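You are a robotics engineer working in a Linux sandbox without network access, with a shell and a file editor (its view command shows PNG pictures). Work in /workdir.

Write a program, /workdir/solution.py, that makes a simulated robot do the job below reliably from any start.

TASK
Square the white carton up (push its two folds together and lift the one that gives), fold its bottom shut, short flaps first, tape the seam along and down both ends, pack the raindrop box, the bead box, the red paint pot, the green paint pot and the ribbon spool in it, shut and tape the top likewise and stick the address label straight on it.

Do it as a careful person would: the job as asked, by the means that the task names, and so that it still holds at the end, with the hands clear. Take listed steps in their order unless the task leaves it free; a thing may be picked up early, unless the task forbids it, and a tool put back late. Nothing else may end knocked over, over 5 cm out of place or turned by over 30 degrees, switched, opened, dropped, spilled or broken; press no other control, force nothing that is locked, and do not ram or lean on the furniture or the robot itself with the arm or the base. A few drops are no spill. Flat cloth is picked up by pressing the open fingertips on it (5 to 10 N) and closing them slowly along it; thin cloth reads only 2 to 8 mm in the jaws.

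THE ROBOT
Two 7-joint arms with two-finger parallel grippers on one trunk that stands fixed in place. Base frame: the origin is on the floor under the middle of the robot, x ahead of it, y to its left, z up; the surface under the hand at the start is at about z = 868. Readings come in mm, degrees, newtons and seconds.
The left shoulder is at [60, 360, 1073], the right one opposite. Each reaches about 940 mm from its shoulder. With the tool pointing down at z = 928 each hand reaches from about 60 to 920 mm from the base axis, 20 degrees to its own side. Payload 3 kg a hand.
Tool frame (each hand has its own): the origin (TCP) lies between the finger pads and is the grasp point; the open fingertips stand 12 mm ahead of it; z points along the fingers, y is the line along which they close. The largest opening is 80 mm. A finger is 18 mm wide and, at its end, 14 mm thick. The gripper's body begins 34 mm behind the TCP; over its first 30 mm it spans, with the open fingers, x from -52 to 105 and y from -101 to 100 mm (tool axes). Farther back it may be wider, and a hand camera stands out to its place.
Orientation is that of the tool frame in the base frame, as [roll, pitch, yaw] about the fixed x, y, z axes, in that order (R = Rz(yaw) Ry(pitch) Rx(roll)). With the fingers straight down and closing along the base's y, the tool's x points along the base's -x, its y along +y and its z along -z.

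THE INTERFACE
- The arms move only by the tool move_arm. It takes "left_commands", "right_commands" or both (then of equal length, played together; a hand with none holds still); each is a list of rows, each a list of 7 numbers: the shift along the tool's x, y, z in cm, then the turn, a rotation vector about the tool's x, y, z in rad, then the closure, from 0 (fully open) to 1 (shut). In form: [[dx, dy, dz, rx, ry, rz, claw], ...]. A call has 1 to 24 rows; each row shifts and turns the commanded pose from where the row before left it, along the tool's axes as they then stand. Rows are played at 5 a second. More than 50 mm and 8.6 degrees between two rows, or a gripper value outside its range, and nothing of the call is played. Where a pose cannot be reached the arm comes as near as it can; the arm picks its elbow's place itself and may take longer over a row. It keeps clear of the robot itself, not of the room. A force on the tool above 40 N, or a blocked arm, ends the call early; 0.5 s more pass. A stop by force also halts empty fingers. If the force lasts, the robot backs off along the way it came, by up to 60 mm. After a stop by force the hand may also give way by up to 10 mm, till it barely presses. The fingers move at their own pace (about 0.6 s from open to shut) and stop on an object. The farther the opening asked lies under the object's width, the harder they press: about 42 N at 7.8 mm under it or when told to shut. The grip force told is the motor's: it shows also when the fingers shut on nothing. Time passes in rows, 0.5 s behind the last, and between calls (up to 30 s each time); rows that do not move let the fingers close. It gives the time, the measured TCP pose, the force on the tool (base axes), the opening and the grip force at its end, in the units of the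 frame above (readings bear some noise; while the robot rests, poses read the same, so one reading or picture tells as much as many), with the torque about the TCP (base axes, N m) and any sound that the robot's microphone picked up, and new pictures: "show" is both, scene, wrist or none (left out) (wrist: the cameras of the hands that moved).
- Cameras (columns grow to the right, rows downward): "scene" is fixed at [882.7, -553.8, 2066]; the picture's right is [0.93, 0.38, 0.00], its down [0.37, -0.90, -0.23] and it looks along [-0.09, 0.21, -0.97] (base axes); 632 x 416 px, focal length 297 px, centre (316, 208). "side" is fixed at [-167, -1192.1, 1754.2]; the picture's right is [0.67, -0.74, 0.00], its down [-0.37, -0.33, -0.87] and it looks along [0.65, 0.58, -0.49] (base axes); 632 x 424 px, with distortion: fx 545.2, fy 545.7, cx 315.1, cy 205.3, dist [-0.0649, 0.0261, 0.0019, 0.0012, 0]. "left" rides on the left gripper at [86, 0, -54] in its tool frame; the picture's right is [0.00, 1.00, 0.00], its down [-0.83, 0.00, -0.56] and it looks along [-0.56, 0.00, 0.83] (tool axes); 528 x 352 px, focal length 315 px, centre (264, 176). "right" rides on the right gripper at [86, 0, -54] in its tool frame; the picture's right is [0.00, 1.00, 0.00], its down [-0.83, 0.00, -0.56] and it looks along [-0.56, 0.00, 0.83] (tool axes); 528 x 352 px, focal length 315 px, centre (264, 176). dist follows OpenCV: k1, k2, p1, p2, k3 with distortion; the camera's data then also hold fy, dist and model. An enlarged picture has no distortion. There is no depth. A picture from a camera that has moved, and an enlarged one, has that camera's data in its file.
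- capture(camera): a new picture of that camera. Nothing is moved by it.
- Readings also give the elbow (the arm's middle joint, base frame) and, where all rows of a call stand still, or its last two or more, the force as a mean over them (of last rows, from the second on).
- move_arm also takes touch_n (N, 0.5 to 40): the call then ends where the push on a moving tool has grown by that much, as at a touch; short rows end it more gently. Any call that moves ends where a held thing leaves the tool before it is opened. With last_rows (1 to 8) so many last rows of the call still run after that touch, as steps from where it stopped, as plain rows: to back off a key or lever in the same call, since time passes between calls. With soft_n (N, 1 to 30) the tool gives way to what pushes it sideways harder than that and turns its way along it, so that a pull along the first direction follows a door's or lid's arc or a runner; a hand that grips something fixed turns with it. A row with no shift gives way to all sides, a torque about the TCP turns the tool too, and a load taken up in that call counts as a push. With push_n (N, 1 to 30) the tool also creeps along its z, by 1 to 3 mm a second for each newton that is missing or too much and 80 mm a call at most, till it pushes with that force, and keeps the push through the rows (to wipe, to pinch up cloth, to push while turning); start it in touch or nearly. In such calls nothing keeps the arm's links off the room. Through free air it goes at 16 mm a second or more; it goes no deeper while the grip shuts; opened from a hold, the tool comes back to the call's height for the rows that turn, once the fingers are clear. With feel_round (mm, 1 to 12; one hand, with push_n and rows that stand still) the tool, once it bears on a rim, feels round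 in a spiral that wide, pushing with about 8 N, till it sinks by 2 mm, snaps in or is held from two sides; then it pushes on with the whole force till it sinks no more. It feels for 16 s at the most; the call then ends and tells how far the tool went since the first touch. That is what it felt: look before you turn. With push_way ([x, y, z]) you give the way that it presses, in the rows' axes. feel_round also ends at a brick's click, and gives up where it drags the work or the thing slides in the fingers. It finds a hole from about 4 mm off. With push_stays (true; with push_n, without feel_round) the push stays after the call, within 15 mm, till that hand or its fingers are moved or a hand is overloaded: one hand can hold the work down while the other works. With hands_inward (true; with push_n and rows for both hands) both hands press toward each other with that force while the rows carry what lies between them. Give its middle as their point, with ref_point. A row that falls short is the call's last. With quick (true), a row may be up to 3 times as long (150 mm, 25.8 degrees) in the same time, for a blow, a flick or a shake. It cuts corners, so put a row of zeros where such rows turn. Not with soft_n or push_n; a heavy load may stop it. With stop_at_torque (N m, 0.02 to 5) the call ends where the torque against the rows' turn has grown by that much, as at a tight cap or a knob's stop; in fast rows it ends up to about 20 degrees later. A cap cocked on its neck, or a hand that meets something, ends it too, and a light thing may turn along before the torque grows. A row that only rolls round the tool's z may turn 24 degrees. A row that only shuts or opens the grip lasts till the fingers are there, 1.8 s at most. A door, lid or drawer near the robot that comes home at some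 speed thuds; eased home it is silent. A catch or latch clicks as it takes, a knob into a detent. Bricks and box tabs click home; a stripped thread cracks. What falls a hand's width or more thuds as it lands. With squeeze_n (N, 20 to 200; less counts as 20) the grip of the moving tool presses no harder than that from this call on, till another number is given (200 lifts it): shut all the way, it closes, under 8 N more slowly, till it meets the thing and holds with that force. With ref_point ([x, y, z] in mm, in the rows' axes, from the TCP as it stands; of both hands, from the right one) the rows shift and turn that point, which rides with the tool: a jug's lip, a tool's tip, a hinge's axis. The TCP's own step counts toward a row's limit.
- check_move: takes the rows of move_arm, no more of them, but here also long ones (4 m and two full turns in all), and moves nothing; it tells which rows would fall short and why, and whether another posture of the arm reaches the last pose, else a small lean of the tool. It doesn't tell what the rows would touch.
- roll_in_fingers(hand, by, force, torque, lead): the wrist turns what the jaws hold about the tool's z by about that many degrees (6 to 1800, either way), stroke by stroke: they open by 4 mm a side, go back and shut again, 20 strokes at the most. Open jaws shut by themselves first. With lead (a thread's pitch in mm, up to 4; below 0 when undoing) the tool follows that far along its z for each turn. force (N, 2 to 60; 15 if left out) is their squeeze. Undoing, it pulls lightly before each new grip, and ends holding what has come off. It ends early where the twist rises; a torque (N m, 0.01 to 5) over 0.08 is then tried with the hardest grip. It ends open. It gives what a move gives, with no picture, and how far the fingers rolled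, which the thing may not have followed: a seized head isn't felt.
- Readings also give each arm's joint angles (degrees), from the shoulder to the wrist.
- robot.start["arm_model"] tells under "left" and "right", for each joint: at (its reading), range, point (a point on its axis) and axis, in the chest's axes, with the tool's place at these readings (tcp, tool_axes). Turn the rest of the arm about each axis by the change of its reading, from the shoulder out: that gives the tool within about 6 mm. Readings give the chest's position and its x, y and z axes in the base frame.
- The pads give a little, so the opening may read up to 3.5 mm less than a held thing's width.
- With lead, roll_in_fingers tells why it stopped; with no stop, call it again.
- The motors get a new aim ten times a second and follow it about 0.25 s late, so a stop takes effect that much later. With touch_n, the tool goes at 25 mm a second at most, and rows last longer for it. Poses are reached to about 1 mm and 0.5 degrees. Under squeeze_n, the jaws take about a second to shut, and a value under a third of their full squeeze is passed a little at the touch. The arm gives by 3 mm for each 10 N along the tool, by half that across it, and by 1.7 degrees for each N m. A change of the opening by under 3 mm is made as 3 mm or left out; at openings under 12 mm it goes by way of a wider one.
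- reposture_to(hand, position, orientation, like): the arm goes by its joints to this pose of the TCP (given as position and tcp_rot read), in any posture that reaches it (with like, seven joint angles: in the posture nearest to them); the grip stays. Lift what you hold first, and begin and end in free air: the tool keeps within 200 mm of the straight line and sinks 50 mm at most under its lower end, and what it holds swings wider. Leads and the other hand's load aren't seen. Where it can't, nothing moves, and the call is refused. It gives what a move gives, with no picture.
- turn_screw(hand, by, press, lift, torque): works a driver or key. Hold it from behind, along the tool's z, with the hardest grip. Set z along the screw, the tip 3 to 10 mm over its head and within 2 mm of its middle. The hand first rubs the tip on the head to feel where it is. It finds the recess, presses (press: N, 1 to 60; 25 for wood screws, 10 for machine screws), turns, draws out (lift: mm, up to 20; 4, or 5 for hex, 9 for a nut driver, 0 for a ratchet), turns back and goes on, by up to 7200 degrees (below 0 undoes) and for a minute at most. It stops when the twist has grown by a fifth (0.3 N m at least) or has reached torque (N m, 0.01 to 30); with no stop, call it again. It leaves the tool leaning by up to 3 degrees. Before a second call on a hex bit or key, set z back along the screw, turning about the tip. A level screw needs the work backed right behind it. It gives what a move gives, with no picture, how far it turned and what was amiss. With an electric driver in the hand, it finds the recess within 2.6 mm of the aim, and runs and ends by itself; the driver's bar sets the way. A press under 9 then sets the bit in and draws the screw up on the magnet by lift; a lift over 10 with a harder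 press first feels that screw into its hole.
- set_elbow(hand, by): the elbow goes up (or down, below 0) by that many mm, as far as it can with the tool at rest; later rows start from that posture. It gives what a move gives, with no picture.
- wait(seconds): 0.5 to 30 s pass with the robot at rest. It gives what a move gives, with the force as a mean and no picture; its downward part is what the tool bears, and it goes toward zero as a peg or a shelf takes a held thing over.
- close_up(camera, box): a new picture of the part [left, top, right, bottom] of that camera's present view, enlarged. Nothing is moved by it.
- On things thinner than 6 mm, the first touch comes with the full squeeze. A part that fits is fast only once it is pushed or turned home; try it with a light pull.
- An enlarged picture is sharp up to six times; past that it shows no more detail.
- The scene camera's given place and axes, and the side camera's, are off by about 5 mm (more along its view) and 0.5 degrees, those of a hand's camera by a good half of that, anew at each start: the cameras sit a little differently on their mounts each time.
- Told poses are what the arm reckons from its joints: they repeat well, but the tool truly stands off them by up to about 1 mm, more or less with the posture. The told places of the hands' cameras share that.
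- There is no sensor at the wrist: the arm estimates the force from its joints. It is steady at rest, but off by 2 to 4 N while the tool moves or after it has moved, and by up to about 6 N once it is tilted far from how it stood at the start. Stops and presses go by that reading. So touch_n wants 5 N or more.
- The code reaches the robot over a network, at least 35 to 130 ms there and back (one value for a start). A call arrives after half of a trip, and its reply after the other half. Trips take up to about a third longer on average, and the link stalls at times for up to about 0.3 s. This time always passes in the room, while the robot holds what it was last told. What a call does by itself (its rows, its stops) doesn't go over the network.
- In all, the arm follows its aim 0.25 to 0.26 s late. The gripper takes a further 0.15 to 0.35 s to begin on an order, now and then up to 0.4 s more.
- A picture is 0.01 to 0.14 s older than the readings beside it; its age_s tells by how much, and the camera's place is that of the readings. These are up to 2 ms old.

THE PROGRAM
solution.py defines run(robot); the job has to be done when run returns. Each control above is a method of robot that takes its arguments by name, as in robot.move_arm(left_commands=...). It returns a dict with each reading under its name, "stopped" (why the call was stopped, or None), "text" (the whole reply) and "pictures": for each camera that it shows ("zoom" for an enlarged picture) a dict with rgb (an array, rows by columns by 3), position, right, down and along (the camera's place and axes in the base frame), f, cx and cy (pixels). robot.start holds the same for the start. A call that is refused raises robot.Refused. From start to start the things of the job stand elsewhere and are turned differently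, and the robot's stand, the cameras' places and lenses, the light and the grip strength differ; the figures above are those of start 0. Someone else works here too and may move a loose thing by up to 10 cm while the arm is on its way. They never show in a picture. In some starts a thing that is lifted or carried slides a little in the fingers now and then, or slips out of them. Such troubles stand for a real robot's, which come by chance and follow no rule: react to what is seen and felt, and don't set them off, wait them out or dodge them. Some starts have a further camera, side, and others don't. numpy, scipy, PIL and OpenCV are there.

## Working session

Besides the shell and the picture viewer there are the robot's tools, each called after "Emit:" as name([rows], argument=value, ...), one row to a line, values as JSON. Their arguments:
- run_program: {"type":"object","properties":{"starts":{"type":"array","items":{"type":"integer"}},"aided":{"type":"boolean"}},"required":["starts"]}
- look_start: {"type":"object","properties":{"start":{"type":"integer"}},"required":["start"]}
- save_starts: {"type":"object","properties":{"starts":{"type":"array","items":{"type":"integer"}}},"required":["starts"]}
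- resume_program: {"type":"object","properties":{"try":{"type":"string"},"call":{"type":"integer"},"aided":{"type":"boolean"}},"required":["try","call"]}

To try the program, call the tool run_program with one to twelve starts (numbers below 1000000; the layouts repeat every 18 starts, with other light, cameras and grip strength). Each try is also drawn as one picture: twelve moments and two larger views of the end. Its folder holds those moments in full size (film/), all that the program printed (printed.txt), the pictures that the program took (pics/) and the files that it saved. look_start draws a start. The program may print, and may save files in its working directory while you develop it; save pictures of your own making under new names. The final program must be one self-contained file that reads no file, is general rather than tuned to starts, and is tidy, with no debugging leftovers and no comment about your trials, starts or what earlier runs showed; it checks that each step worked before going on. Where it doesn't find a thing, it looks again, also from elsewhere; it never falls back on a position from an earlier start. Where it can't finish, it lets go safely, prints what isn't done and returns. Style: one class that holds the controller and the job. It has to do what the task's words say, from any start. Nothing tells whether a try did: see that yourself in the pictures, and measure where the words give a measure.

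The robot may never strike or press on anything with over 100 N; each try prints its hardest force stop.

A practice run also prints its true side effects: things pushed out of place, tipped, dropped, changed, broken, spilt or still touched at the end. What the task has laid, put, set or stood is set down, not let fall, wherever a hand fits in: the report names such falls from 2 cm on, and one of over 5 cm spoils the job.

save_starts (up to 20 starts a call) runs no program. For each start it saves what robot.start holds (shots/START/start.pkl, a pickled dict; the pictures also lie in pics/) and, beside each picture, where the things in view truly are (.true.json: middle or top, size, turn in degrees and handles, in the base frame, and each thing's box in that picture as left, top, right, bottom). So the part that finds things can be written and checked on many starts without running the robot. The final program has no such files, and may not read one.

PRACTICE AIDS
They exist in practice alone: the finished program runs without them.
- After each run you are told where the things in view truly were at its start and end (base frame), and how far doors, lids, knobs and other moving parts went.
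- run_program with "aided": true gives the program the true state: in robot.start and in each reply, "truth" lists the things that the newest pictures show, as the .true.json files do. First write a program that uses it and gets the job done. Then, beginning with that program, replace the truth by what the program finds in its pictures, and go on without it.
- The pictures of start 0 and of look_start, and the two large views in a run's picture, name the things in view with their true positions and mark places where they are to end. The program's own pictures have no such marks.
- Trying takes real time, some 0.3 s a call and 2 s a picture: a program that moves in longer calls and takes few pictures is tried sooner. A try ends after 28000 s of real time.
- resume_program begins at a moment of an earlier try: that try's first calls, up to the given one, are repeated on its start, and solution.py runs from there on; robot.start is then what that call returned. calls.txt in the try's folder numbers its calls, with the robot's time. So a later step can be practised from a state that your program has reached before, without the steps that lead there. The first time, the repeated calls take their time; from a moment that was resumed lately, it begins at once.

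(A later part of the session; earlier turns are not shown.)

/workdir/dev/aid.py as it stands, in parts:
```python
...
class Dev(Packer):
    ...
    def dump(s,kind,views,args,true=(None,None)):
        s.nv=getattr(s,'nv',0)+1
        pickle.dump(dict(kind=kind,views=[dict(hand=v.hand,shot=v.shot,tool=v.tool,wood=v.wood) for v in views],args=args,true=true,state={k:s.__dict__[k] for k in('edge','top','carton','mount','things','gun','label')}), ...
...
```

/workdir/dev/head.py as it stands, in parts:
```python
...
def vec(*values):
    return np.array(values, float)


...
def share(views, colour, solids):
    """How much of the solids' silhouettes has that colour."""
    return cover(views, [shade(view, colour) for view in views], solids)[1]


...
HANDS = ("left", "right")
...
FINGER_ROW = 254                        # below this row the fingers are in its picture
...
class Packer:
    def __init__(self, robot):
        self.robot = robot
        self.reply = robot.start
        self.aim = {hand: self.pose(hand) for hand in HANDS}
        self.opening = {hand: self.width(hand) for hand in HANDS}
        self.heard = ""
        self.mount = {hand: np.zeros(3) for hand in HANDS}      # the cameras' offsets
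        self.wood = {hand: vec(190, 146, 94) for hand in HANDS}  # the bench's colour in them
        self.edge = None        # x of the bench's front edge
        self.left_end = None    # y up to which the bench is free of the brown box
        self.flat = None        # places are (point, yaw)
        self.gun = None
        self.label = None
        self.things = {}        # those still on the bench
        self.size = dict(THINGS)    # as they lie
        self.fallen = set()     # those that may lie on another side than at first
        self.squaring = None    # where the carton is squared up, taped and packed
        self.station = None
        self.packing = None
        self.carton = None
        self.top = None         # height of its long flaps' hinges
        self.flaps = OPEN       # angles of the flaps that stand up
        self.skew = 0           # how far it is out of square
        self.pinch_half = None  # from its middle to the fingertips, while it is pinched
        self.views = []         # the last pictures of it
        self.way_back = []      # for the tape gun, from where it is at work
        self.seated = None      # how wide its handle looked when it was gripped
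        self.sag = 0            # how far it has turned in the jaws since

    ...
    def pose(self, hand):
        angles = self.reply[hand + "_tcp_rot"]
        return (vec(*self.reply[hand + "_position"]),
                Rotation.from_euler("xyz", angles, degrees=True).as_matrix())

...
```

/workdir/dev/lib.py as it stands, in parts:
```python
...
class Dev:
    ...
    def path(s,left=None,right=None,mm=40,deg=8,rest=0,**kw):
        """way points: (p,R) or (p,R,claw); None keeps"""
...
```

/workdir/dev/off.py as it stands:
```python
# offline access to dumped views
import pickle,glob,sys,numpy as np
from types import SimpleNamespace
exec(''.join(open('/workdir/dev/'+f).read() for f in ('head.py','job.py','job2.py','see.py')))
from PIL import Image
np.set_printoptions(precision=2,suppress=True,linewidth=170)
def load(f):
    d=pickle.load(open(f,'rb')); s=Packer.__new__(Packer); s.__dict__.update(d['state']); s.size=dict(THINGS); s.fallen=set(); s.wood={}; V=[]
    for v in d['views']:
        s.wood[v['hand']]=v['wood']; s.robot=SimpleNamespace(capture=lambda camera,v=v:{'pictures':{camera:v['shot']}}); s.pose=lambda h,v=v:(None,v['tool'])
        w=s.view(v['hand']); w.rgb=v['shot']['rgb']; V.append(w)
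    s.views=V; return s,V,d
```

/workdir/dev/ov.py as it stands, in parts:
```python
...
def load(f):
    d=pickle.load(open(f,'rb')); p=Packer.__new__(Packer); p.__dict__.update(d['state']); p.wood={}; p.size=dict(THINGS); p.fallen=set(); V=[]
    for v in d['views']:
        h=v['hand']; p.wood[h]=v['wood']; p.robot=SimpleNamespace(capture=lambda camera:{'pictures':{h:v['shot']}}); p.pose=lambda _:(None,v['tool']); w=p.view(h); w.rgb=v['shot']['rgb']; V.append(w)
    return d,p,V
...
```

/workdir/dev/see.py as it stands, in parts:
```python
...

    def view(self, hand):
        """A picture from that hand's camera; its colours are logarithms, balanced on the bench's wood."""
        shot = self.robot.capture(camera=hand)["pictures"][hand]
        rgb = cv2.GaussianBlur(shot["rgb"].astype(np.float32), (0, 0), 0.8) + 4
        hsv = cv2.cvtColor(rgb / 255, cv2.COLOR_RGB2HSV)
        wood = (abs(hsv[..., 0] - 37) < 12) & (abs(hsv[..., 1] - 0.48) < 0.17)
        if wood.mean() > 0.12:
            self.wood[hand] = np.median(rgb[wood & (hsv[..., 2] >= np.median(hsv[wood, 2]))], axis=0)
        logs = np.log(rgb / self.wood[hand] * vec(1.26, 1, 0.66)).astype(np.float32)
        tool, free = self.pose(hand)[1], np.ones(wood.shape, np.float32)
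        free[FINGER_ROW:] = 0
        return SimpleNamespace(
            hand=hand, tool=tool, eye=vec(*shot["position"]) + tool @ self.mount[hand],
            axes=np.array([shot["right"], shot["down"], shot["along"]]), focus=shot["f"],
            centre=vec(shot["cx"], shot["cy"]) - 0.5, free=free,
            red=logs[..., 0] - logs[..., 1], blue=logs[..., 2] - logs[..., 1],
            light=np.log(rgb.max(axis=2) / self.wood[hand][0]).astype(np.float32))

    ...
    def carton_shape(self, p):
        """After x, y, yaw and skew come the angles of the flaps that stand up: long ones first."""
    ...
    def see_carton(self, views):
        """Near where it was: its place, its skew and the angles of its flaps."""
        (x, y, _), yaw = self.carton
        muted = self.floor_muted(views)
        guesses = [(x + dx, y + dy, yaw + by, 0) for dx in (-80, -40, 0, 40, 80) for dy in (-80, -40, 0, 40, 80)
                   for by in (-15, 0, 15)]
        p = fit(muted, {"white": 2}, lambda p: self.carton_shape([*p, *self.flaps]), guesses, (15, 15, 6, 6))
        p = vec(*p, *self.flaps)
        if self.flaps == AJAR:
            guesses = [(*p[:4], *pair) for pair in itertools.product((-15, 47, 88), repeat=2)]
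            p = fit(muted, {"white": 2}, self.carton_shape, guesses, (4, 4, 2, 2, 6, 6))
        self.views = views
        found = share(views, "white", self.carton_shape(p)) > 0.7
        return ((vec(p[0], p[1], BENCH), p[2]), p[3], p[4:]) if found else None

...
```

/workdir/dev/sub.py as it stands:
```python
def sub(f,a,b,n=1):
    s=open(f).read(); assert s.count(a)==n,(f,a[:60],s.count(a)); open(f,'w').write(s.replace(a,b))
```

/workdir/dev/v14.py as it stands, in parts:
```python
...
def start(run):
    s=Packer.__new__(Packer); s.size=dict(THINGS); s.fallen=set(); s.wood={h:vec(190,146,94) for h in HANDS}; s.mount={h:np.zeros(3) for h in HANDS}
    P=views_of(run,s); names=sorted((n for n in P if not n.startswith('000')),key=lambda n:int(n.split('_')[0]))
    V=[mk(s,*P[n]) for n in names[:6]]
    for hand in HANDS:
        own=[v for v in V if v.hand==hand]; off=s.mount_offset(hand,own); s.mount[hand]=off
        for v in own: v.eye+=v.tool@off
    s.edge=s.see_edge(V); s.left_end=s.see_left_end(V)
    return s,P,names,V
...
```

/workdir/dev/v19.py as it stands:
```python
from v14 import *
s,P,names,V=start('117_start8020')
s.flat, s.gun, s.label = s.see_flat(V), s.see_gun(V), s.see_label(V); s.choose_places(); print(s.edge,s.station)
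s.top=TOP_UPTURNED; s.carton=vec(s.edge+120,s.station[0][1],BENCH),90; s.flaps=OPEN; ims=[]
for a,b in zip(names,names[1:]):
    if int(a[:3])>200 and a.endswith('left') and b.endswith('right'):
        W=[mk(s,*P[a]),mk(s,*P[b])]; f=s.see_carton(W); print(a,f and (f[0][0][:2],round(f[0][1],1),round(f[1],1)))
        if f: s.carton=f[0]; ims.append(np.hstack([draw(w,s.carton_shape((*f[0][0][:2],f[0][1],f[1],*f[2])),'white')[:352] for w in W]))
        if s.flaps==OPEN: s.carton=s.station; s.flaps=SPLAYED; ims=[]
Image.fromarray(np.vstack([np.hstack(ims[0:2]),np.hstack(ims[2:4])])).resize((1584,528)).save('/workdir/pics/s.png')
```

View /workdir/pics/s.png

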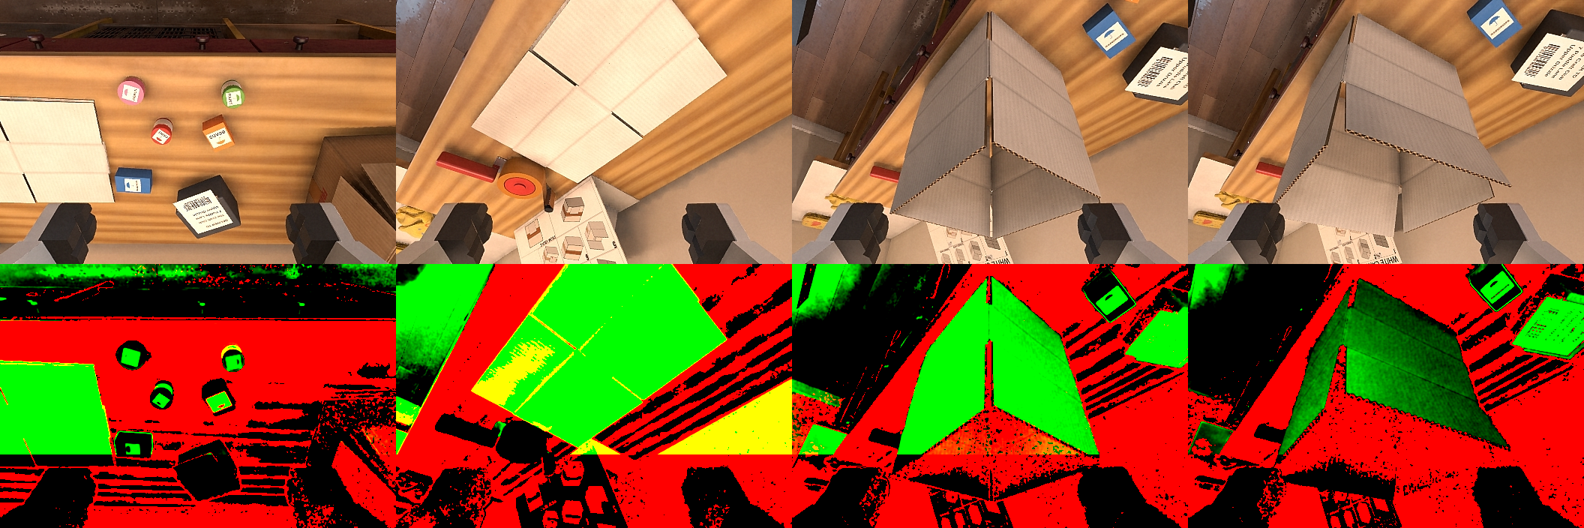

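```bash
cd /workdir/dev; cat > v21.py <<'EOF'
import glob,sys,os,cv2,pickle,numpy as np
from PIL import Image
np.set_printoptions(precision=2,suppress=True,linewidth=200)
def ch(w): return np.log(w/w[1])[[0,2]]
def old(rgb,prev):
    hsv=cv2.cvtColor(rgb/255,cv2.COLOR_RGB2HSV); wood=(abs(hsv[...,0]-37)<12)&(abs(hsv[...,1]-.48)<.17)
    return np.median(rgb[wood&(hsv[...,2]>=np.median(hsv[wood,2]))],axis=0) if wood.mean()>.12 else prev
def seed(rgb):
    band=rgb[254-80:254].reshape(-1,3); warmth=band[:,0]/band[:,2]
    return np.median(band[warmth>np.median(warmth)],axis=0)
def new(rgb,ref,prev):
    r,g,b=np.log(rgb/ref).transpose(2,0,1)
    wood=(abs(r-g)<.12)&(abs(r-b)<.25)
    return np.median(rgb[wood&(r>=np.median(r[wood]))],axis=0) if wood.mean()>.12 else prev
out=[]
for run in sorted(sum((glob.glob(f'/workdir/runs/{a}*') for a in sys.argv[2:]),[])):
    for hand in('left','right'):
        fs=sorted((f for f in glob.glob(f'{run}/pics/*_{hand}.png') if not os.path.basename(f).startswith('000')),key=lambda f:int(os.path.basename(f).split('_')[0]))
        o=np.array([190,146,94.]); ref=None; rows=[]
        for f in fs:
            rgb=cv2.GaussianBlur(np.array(Image.open(f).convert('RGB')).astype(np.float32),(0,0),.8)+4
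            if ref is None: ref=n=seed(rgb)
            o=old(rgb[::2,::2].copy(),o); n=new(rgb[::2,::2],ref,n); rows.append((f,o,n))
        out.append((run,hand,ref,rows))
pickle.dump(out,open(sys.argv[1],'wb'))
EOF
(python3 v21.py /tmp/a.pkl 084 109 115 & python3 v21.py /tmp/b.pkl 111 117; wait); cat > v22.py <<'EOF'
import pickle,numpy as np
np.set_printoptions(precision=2,suppress=True,linewidth=200)
D=pickle.load(open('/tmp/a.pkl','rb'))+pickle.load(open('/tmp/b.pkl','rb'))
ch=lambda w:np.log(w/w[1])[[0,2]]
R=[];S=[];A=[]
for run,hand,ref,rows in D:
    O=np.array([ch(o) for _,o,_ in rows]); N=np.array([ch(n) for _,_,n in rows]); L=np.array([np.log(n[0]/o[0]) for _,o,n in rows])
    m=np.median(N,0); R.append(m); S.append(ch(ref)-m); d=np.abs(O-N).max(1); A+=list(np.c_[N-O,L])
    bad=np.abs(N-m).max(1)>.12
    if (d>.08).any() or bad.any(): print(run[-4:],hand[0],'median',m,'seed',ch(ref)-m,'differ',(d>.08).sum(),'/',len(d),'old off',np.abs(O-m).max().round(2),'new off',np.abs(N-m).max().round(2),[rows[i][0].split('/')[-1][:3] for i in np.where(bad)[0]][:5])
R=np.array(R); print('casts',R.mean(0),R.std(0),R.min(0),R.max(0)); S=np.array(S); print('seed',S.mean(0),S.std(0),np.abs(S).max(0)); A=np.array(A); print('new-old',np.percentile(A,[1,10,50,90,99],axis=0))
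EOF
python3 v22.py
```

```text
5007 r median [ 0.3  -0.52] seed [ 0.07 -0.04] differ 4 / 38 old off 0.19 new off 0.07 []
5013 r median [ 0.27 -0.5 ] seed [ 0.07 -0.03] differ 1 / 36 old off 0.13 new off 0.07 []
7007 r median [ 0.26 -0.47] seed [ 0.09 -0.03] differ 2 / 37 old off 0.19 new off 0.06 []
8020 l median [ 0.39 -0.57] seed [ 0.06 -0.05] differ 13 / 26 old off 0.33 new off 0.05 []
8022 r median [ 0.28 -0.46] seed [ 0.05 -0.03] differ 1 / 41 old off 0.15 new off 0.06 []
casts [ 0.23 -0.43] [0.04 0.05] [ 0.08 -0.57] [ 0.39 -0.33]
seed [ 0.05 -0.04] [0.02 0.02] [0.09 0.09]
new-old [[-0.01 -0.04 -0.05]
 [-0.   -0.01 -0.01]
 [ 0.   -0.    0.  ]
 [ 0.01  0.    0.02]
 [ 0.03  0.01  0.08]]
```

```bash
cd /workdir/dev; cat > ed.py <<'EOF'
from sub import sub
sub('see.py','''    def view(self, hand):
''','''    def balance(self, hand, rgb):
        """The colour of the bench's wood in a picture.

        Each camera's cast is taken from its first picture, in which the bench lies ahead of the fingers."""
        if hand not in self.cast:
            band = rgb[FINGER_ROW - 80:FINGER_ROW].reshape(-1, 3)
            warmth = band[:, 0] / band[:, 2]
            self.cast[hand] = self.wood[hand] = np.median(band[warmth > np.median(warmth)], axis=0)
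        red, green, blue = np.log(rgb / self.cast[hand]).transpose(2, 0, 1)
        wood = (abs(red - green) < 0.12) & (abs(red - blue) < 0.25)
        if wood.mean() > 0.12:
            self.wood[hand] = np.median(rgb[wood & (red >= np.median(red[wood]))], axis=0)
        return self.wood[hand]

    def view(self, hand):
''')
sub('see.py','''        hsv = cv2.cvtColor(rgb / 255, cv2.COLOR_RGB2HSV)
        wood = (abs(hsv[..., 0] - 37) < 12) & (abs(hsv[..., 1] - 0.48) < 0.17)
        if wood.mean() > 0.12:
            self.wood[hand] = np.median(rgb[wood & (hsv[..., 2] >= np.median(hsv[wood, 2]))], axis=0)
        logs = np.log(rgb / self.wood[hand] * vec(1.26, 1, 0.66)).astype(np.float32)
        tool, free = self.pose(hand)[1], np.ones(wood.shape, np.float32)
''','''        wood = self.balance(hand, rgb)
        logs = np.log(rgb / wood * vec(1.26, 1, 0.66)).astype(np.float32)
        tool, free = self.pose(hand)[1], np.ones(rgb.shape[:2], np.float32)
''')
sub('see.py','rgb.max(axis=2) / self.wood[hand][0]','rgb.max(axis=2) / wood[0]')
sub('see.py','''found = share(views, "white", self.carton_shape(p)) > 0.7''','''found = share(views, "white", self.carton_shape(p)) > 0.7 and abs(p[3]) < 45''')
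sub('head.py','''        self.wood = {hand: vec(190, 146, 94) for hand in HANDS}  # the bench's colour in them
''','''        self.cast = {}          # the bench's colour in their first pictures
        self.wood = {}          # and in their latest
''')
sub('off.py',"s.wood={}; V=[]","s.wood={}; s.cast={}; V=[]")
sub('off.py',"s.wood[v['hand']]=v['wood'];","s.wood[v['hand']]=v['wood']; s.cast[v['hand']]=v['wood']*vec(1.05,1,.96);")
sub('ov.py',"p.wood={};","p.wood={}; p.cast={};")
sub('ov.py',"p.wood[h]=v['wood'];","p.wood[h]=v['wood']; p.cast[h]=v['wood']*vec(1.05,1,.96);")
sub('v14.py',"s.wood={h:vec(190,146,94) for h in HANDS};","s.wood={}; s.cast={};")
EOF
python3 ed.py; python3 v19.py; python3 sheet.py 117_start8018 4 'pics/5[2-9]?_left' 'pics/6[0-7]?_left'
```

```text
424.0 (array([ 578., -185.,  868.]), 10.399999999999999)
216_left (array([ 548.47, -185.11]), np.float64(89.1), np.float64(0.1))
244_left (array([ 568.18, -185.61]), np.float64(9.7), np.float64(-6.3))
255_left (array([ 567.68, -185.07]), np.float64(9.8), np.float64(-6.3))
259_left (array([ 567.39, -185.76]), np.float64(9.5), np.float64(-5.7))
263_left (array([ 568.36, -185.67]), np.float64(9.3), np.float64(-5.8))
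268_left (array([ 567.23, -184.21]), np.float64(9.0), np.float64(-3.4))
279_left (array([ 576.93, -182.16]), np.float64(11.0), np.float64(3.0))
288_left (array([ 573.8 , -181.88]), np.float64(10.3), np.float64(2.5))
297_left (array([ 579.71, -182.28]), np.float64(8.3), np.float64(2.1))
301_left (array([ 570.95, -187.63]), np.float64(6.7), np.float64(-3.0))
305_left (array([ 568.25, -185.94]), np.float64(10.2), np.float64(-6.6))
309_left (array([ 569.46, -186.16]), np.float64(9.5), np.float64(-6.1))
/workdir/runs/117_start8018 (1896, 1264)
```

View /workdir/pics/s.png

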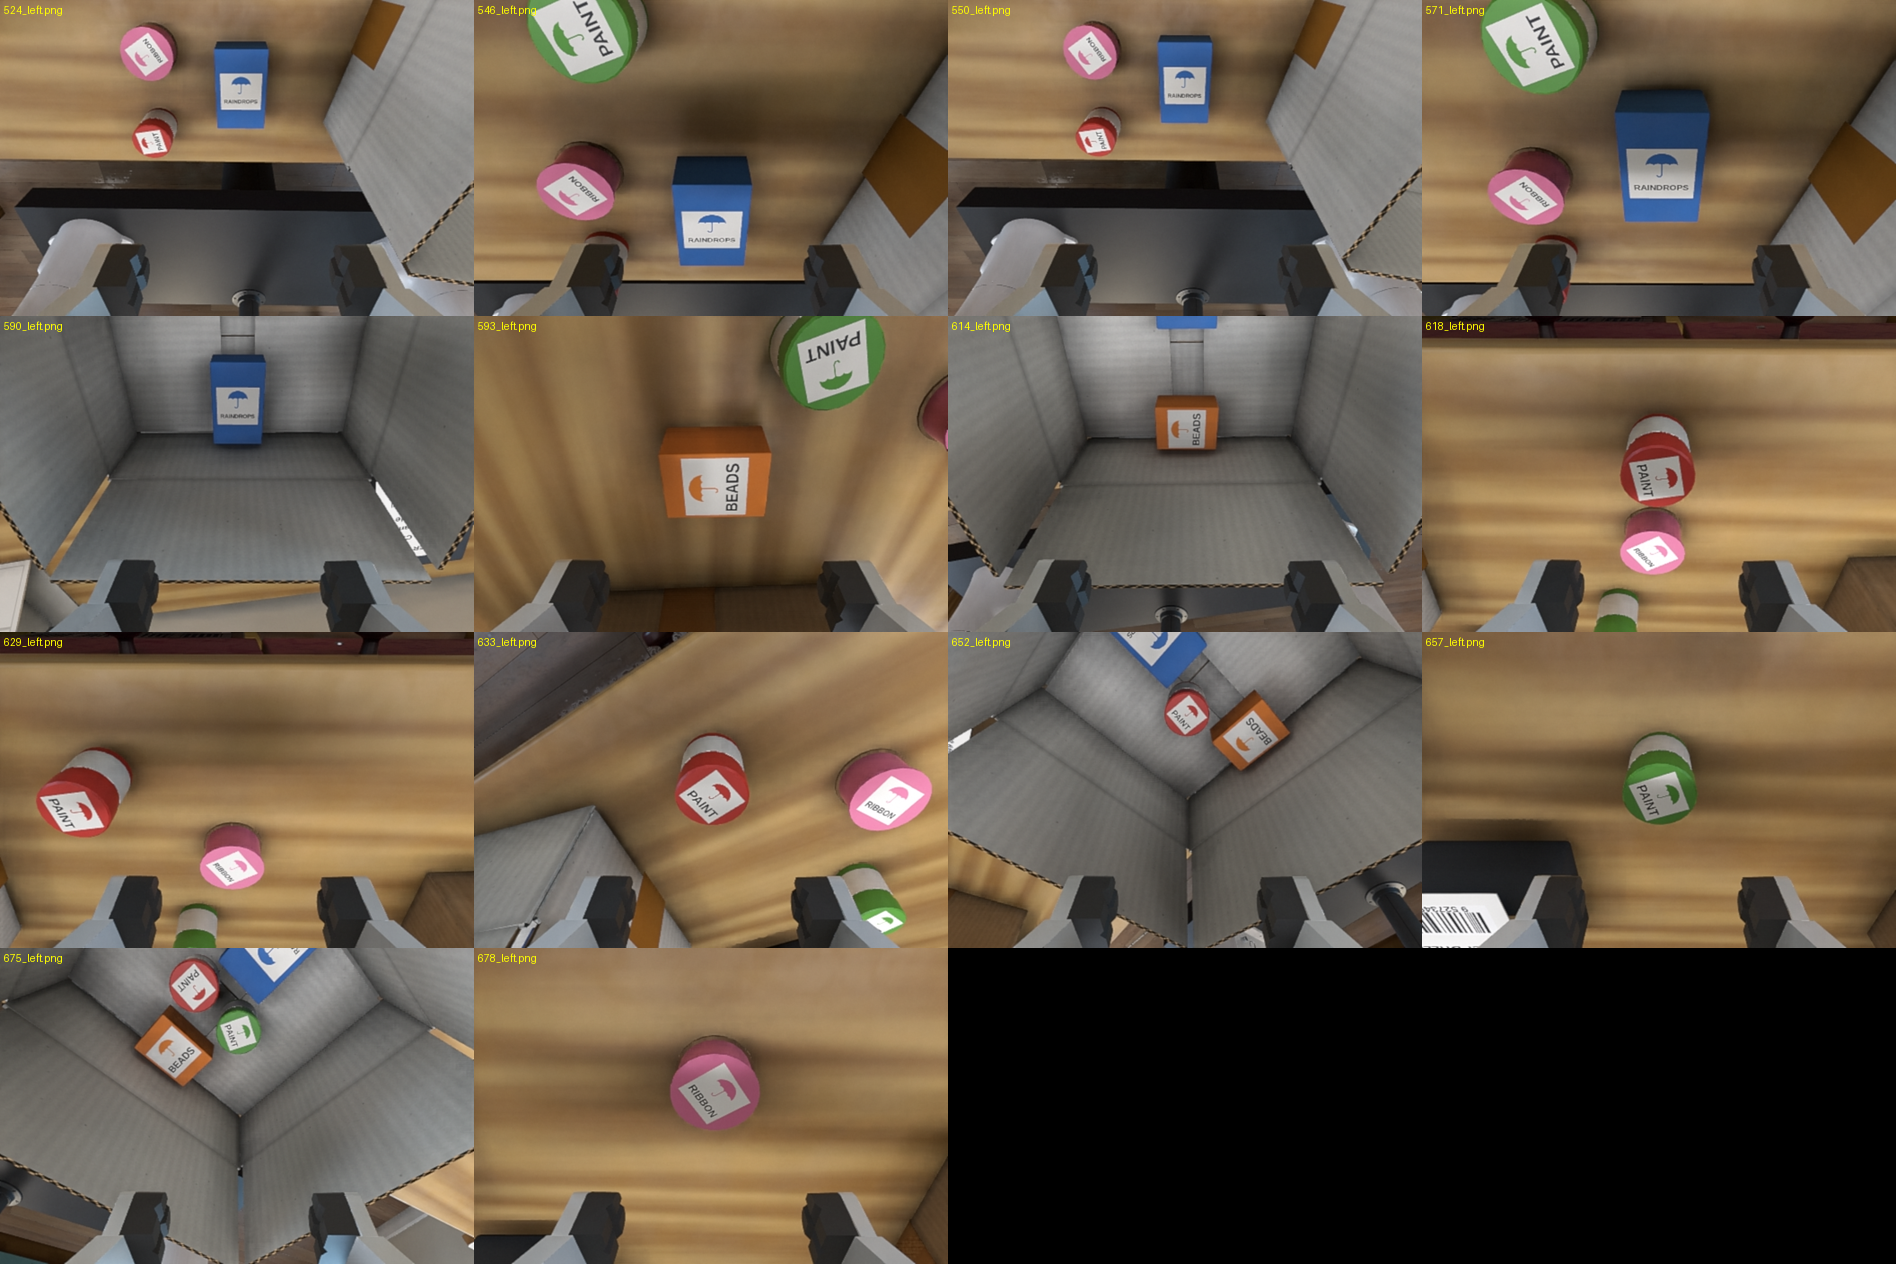

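```bash
cd /workdir/dev; ls; wc -l head.py job.py job2.py see.py; cat final.py
```

```text
G
L
R
S
T
aid.bak
aid.py
b.py
bak
cap.py
chk.py
e1.py
e10.py
e11.py
e12.py
e13.py
e14.py
e15.py
e16.py
e17.py
e18.py
e19.py
e2.py
e20.py
e20h.py
e21.py
e22.py
e23.py
e24.py
e25.py
e3.py
e4.py
e5.py
e6.py
e7.py
e8.py
e9.py
ed.py
final.py
g3.py
g4.py
g5.py
g6.py
g7.py
g8.py
g9.py
gs.py
gs2.py
gun.py
gunmeas.py
handview.py
head.py
job.py
job2.py
kin.py
lib.py
maps.py
mk.sh
o1.txt
o2.txt
off.py
ov.py
pv.py
see.py
sheet.py
st.py
stages.bak
stages.keep
stages.py
sub.py
t1.py
t2.py
v1.py
v10.py
v11.py
v12.py
v13.py
v14.py
v15.py
v16.py
v17.py
v18.py
v19.py
v2.py
v20.py
v21.py
v22.py
v3.py
v4.py
v5.py
v6.py
v7.py
v8.py
v9.py
w1.py
w1b.py
w2.py
w3.py
w4.py
w5.py
w6.py
w7.py
x.py
  454 head.py
  696 job.py
  200 job2.py
  318 see.py
 1668 total
# builds the final single file
import py_compile, ast, re
src=''.join(open(f).read() for f in ('head.py','job.py','job2.py','see.py'))
src+='\n\ndef run(robot):\n    Packer(robot).work()\n'
open('../solution.py','w').write(src); py_compile.compile('../solution.py',doraise=True)
for i,l in enumerate(src.splitlines(),1):
    if len(l)>120: print('long',i,len(l))
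tree=ast.parse(src)
names=[n.name for n in ast.walk(tree) if isinstance(n,ast.FunctionDef)]
names+=[t.id for n in tree.body if isinstance(n,ast.Assign) for tt in n.targets for t in ast.walk(tt) if isinstance(t,ast.Name)]
for n in names:
    if len(re.findall(r'\b'+n+r'\b',src))<2 and n not in('run','__init__'): print('unused',n)
for f in ast.walk(tree):
    if isinstance(f,ast.FunctionDef):
        st={n.id for n in ast.walk(f) if isinstance(n,ast.Name) and isinstance(n.ctx,ast.Store)}|{a.arg for a in f.args.args}
        ld={n.id for n in ast.walk(f) if isinstance(n,ast.Name) and isinstance(n.ctx,ast.Load)}
        if st-ld-{'_','self'}: print('unused in',f.name,st-ld-{'_','self'})
print(len(src.splitlines()),'lines')
```

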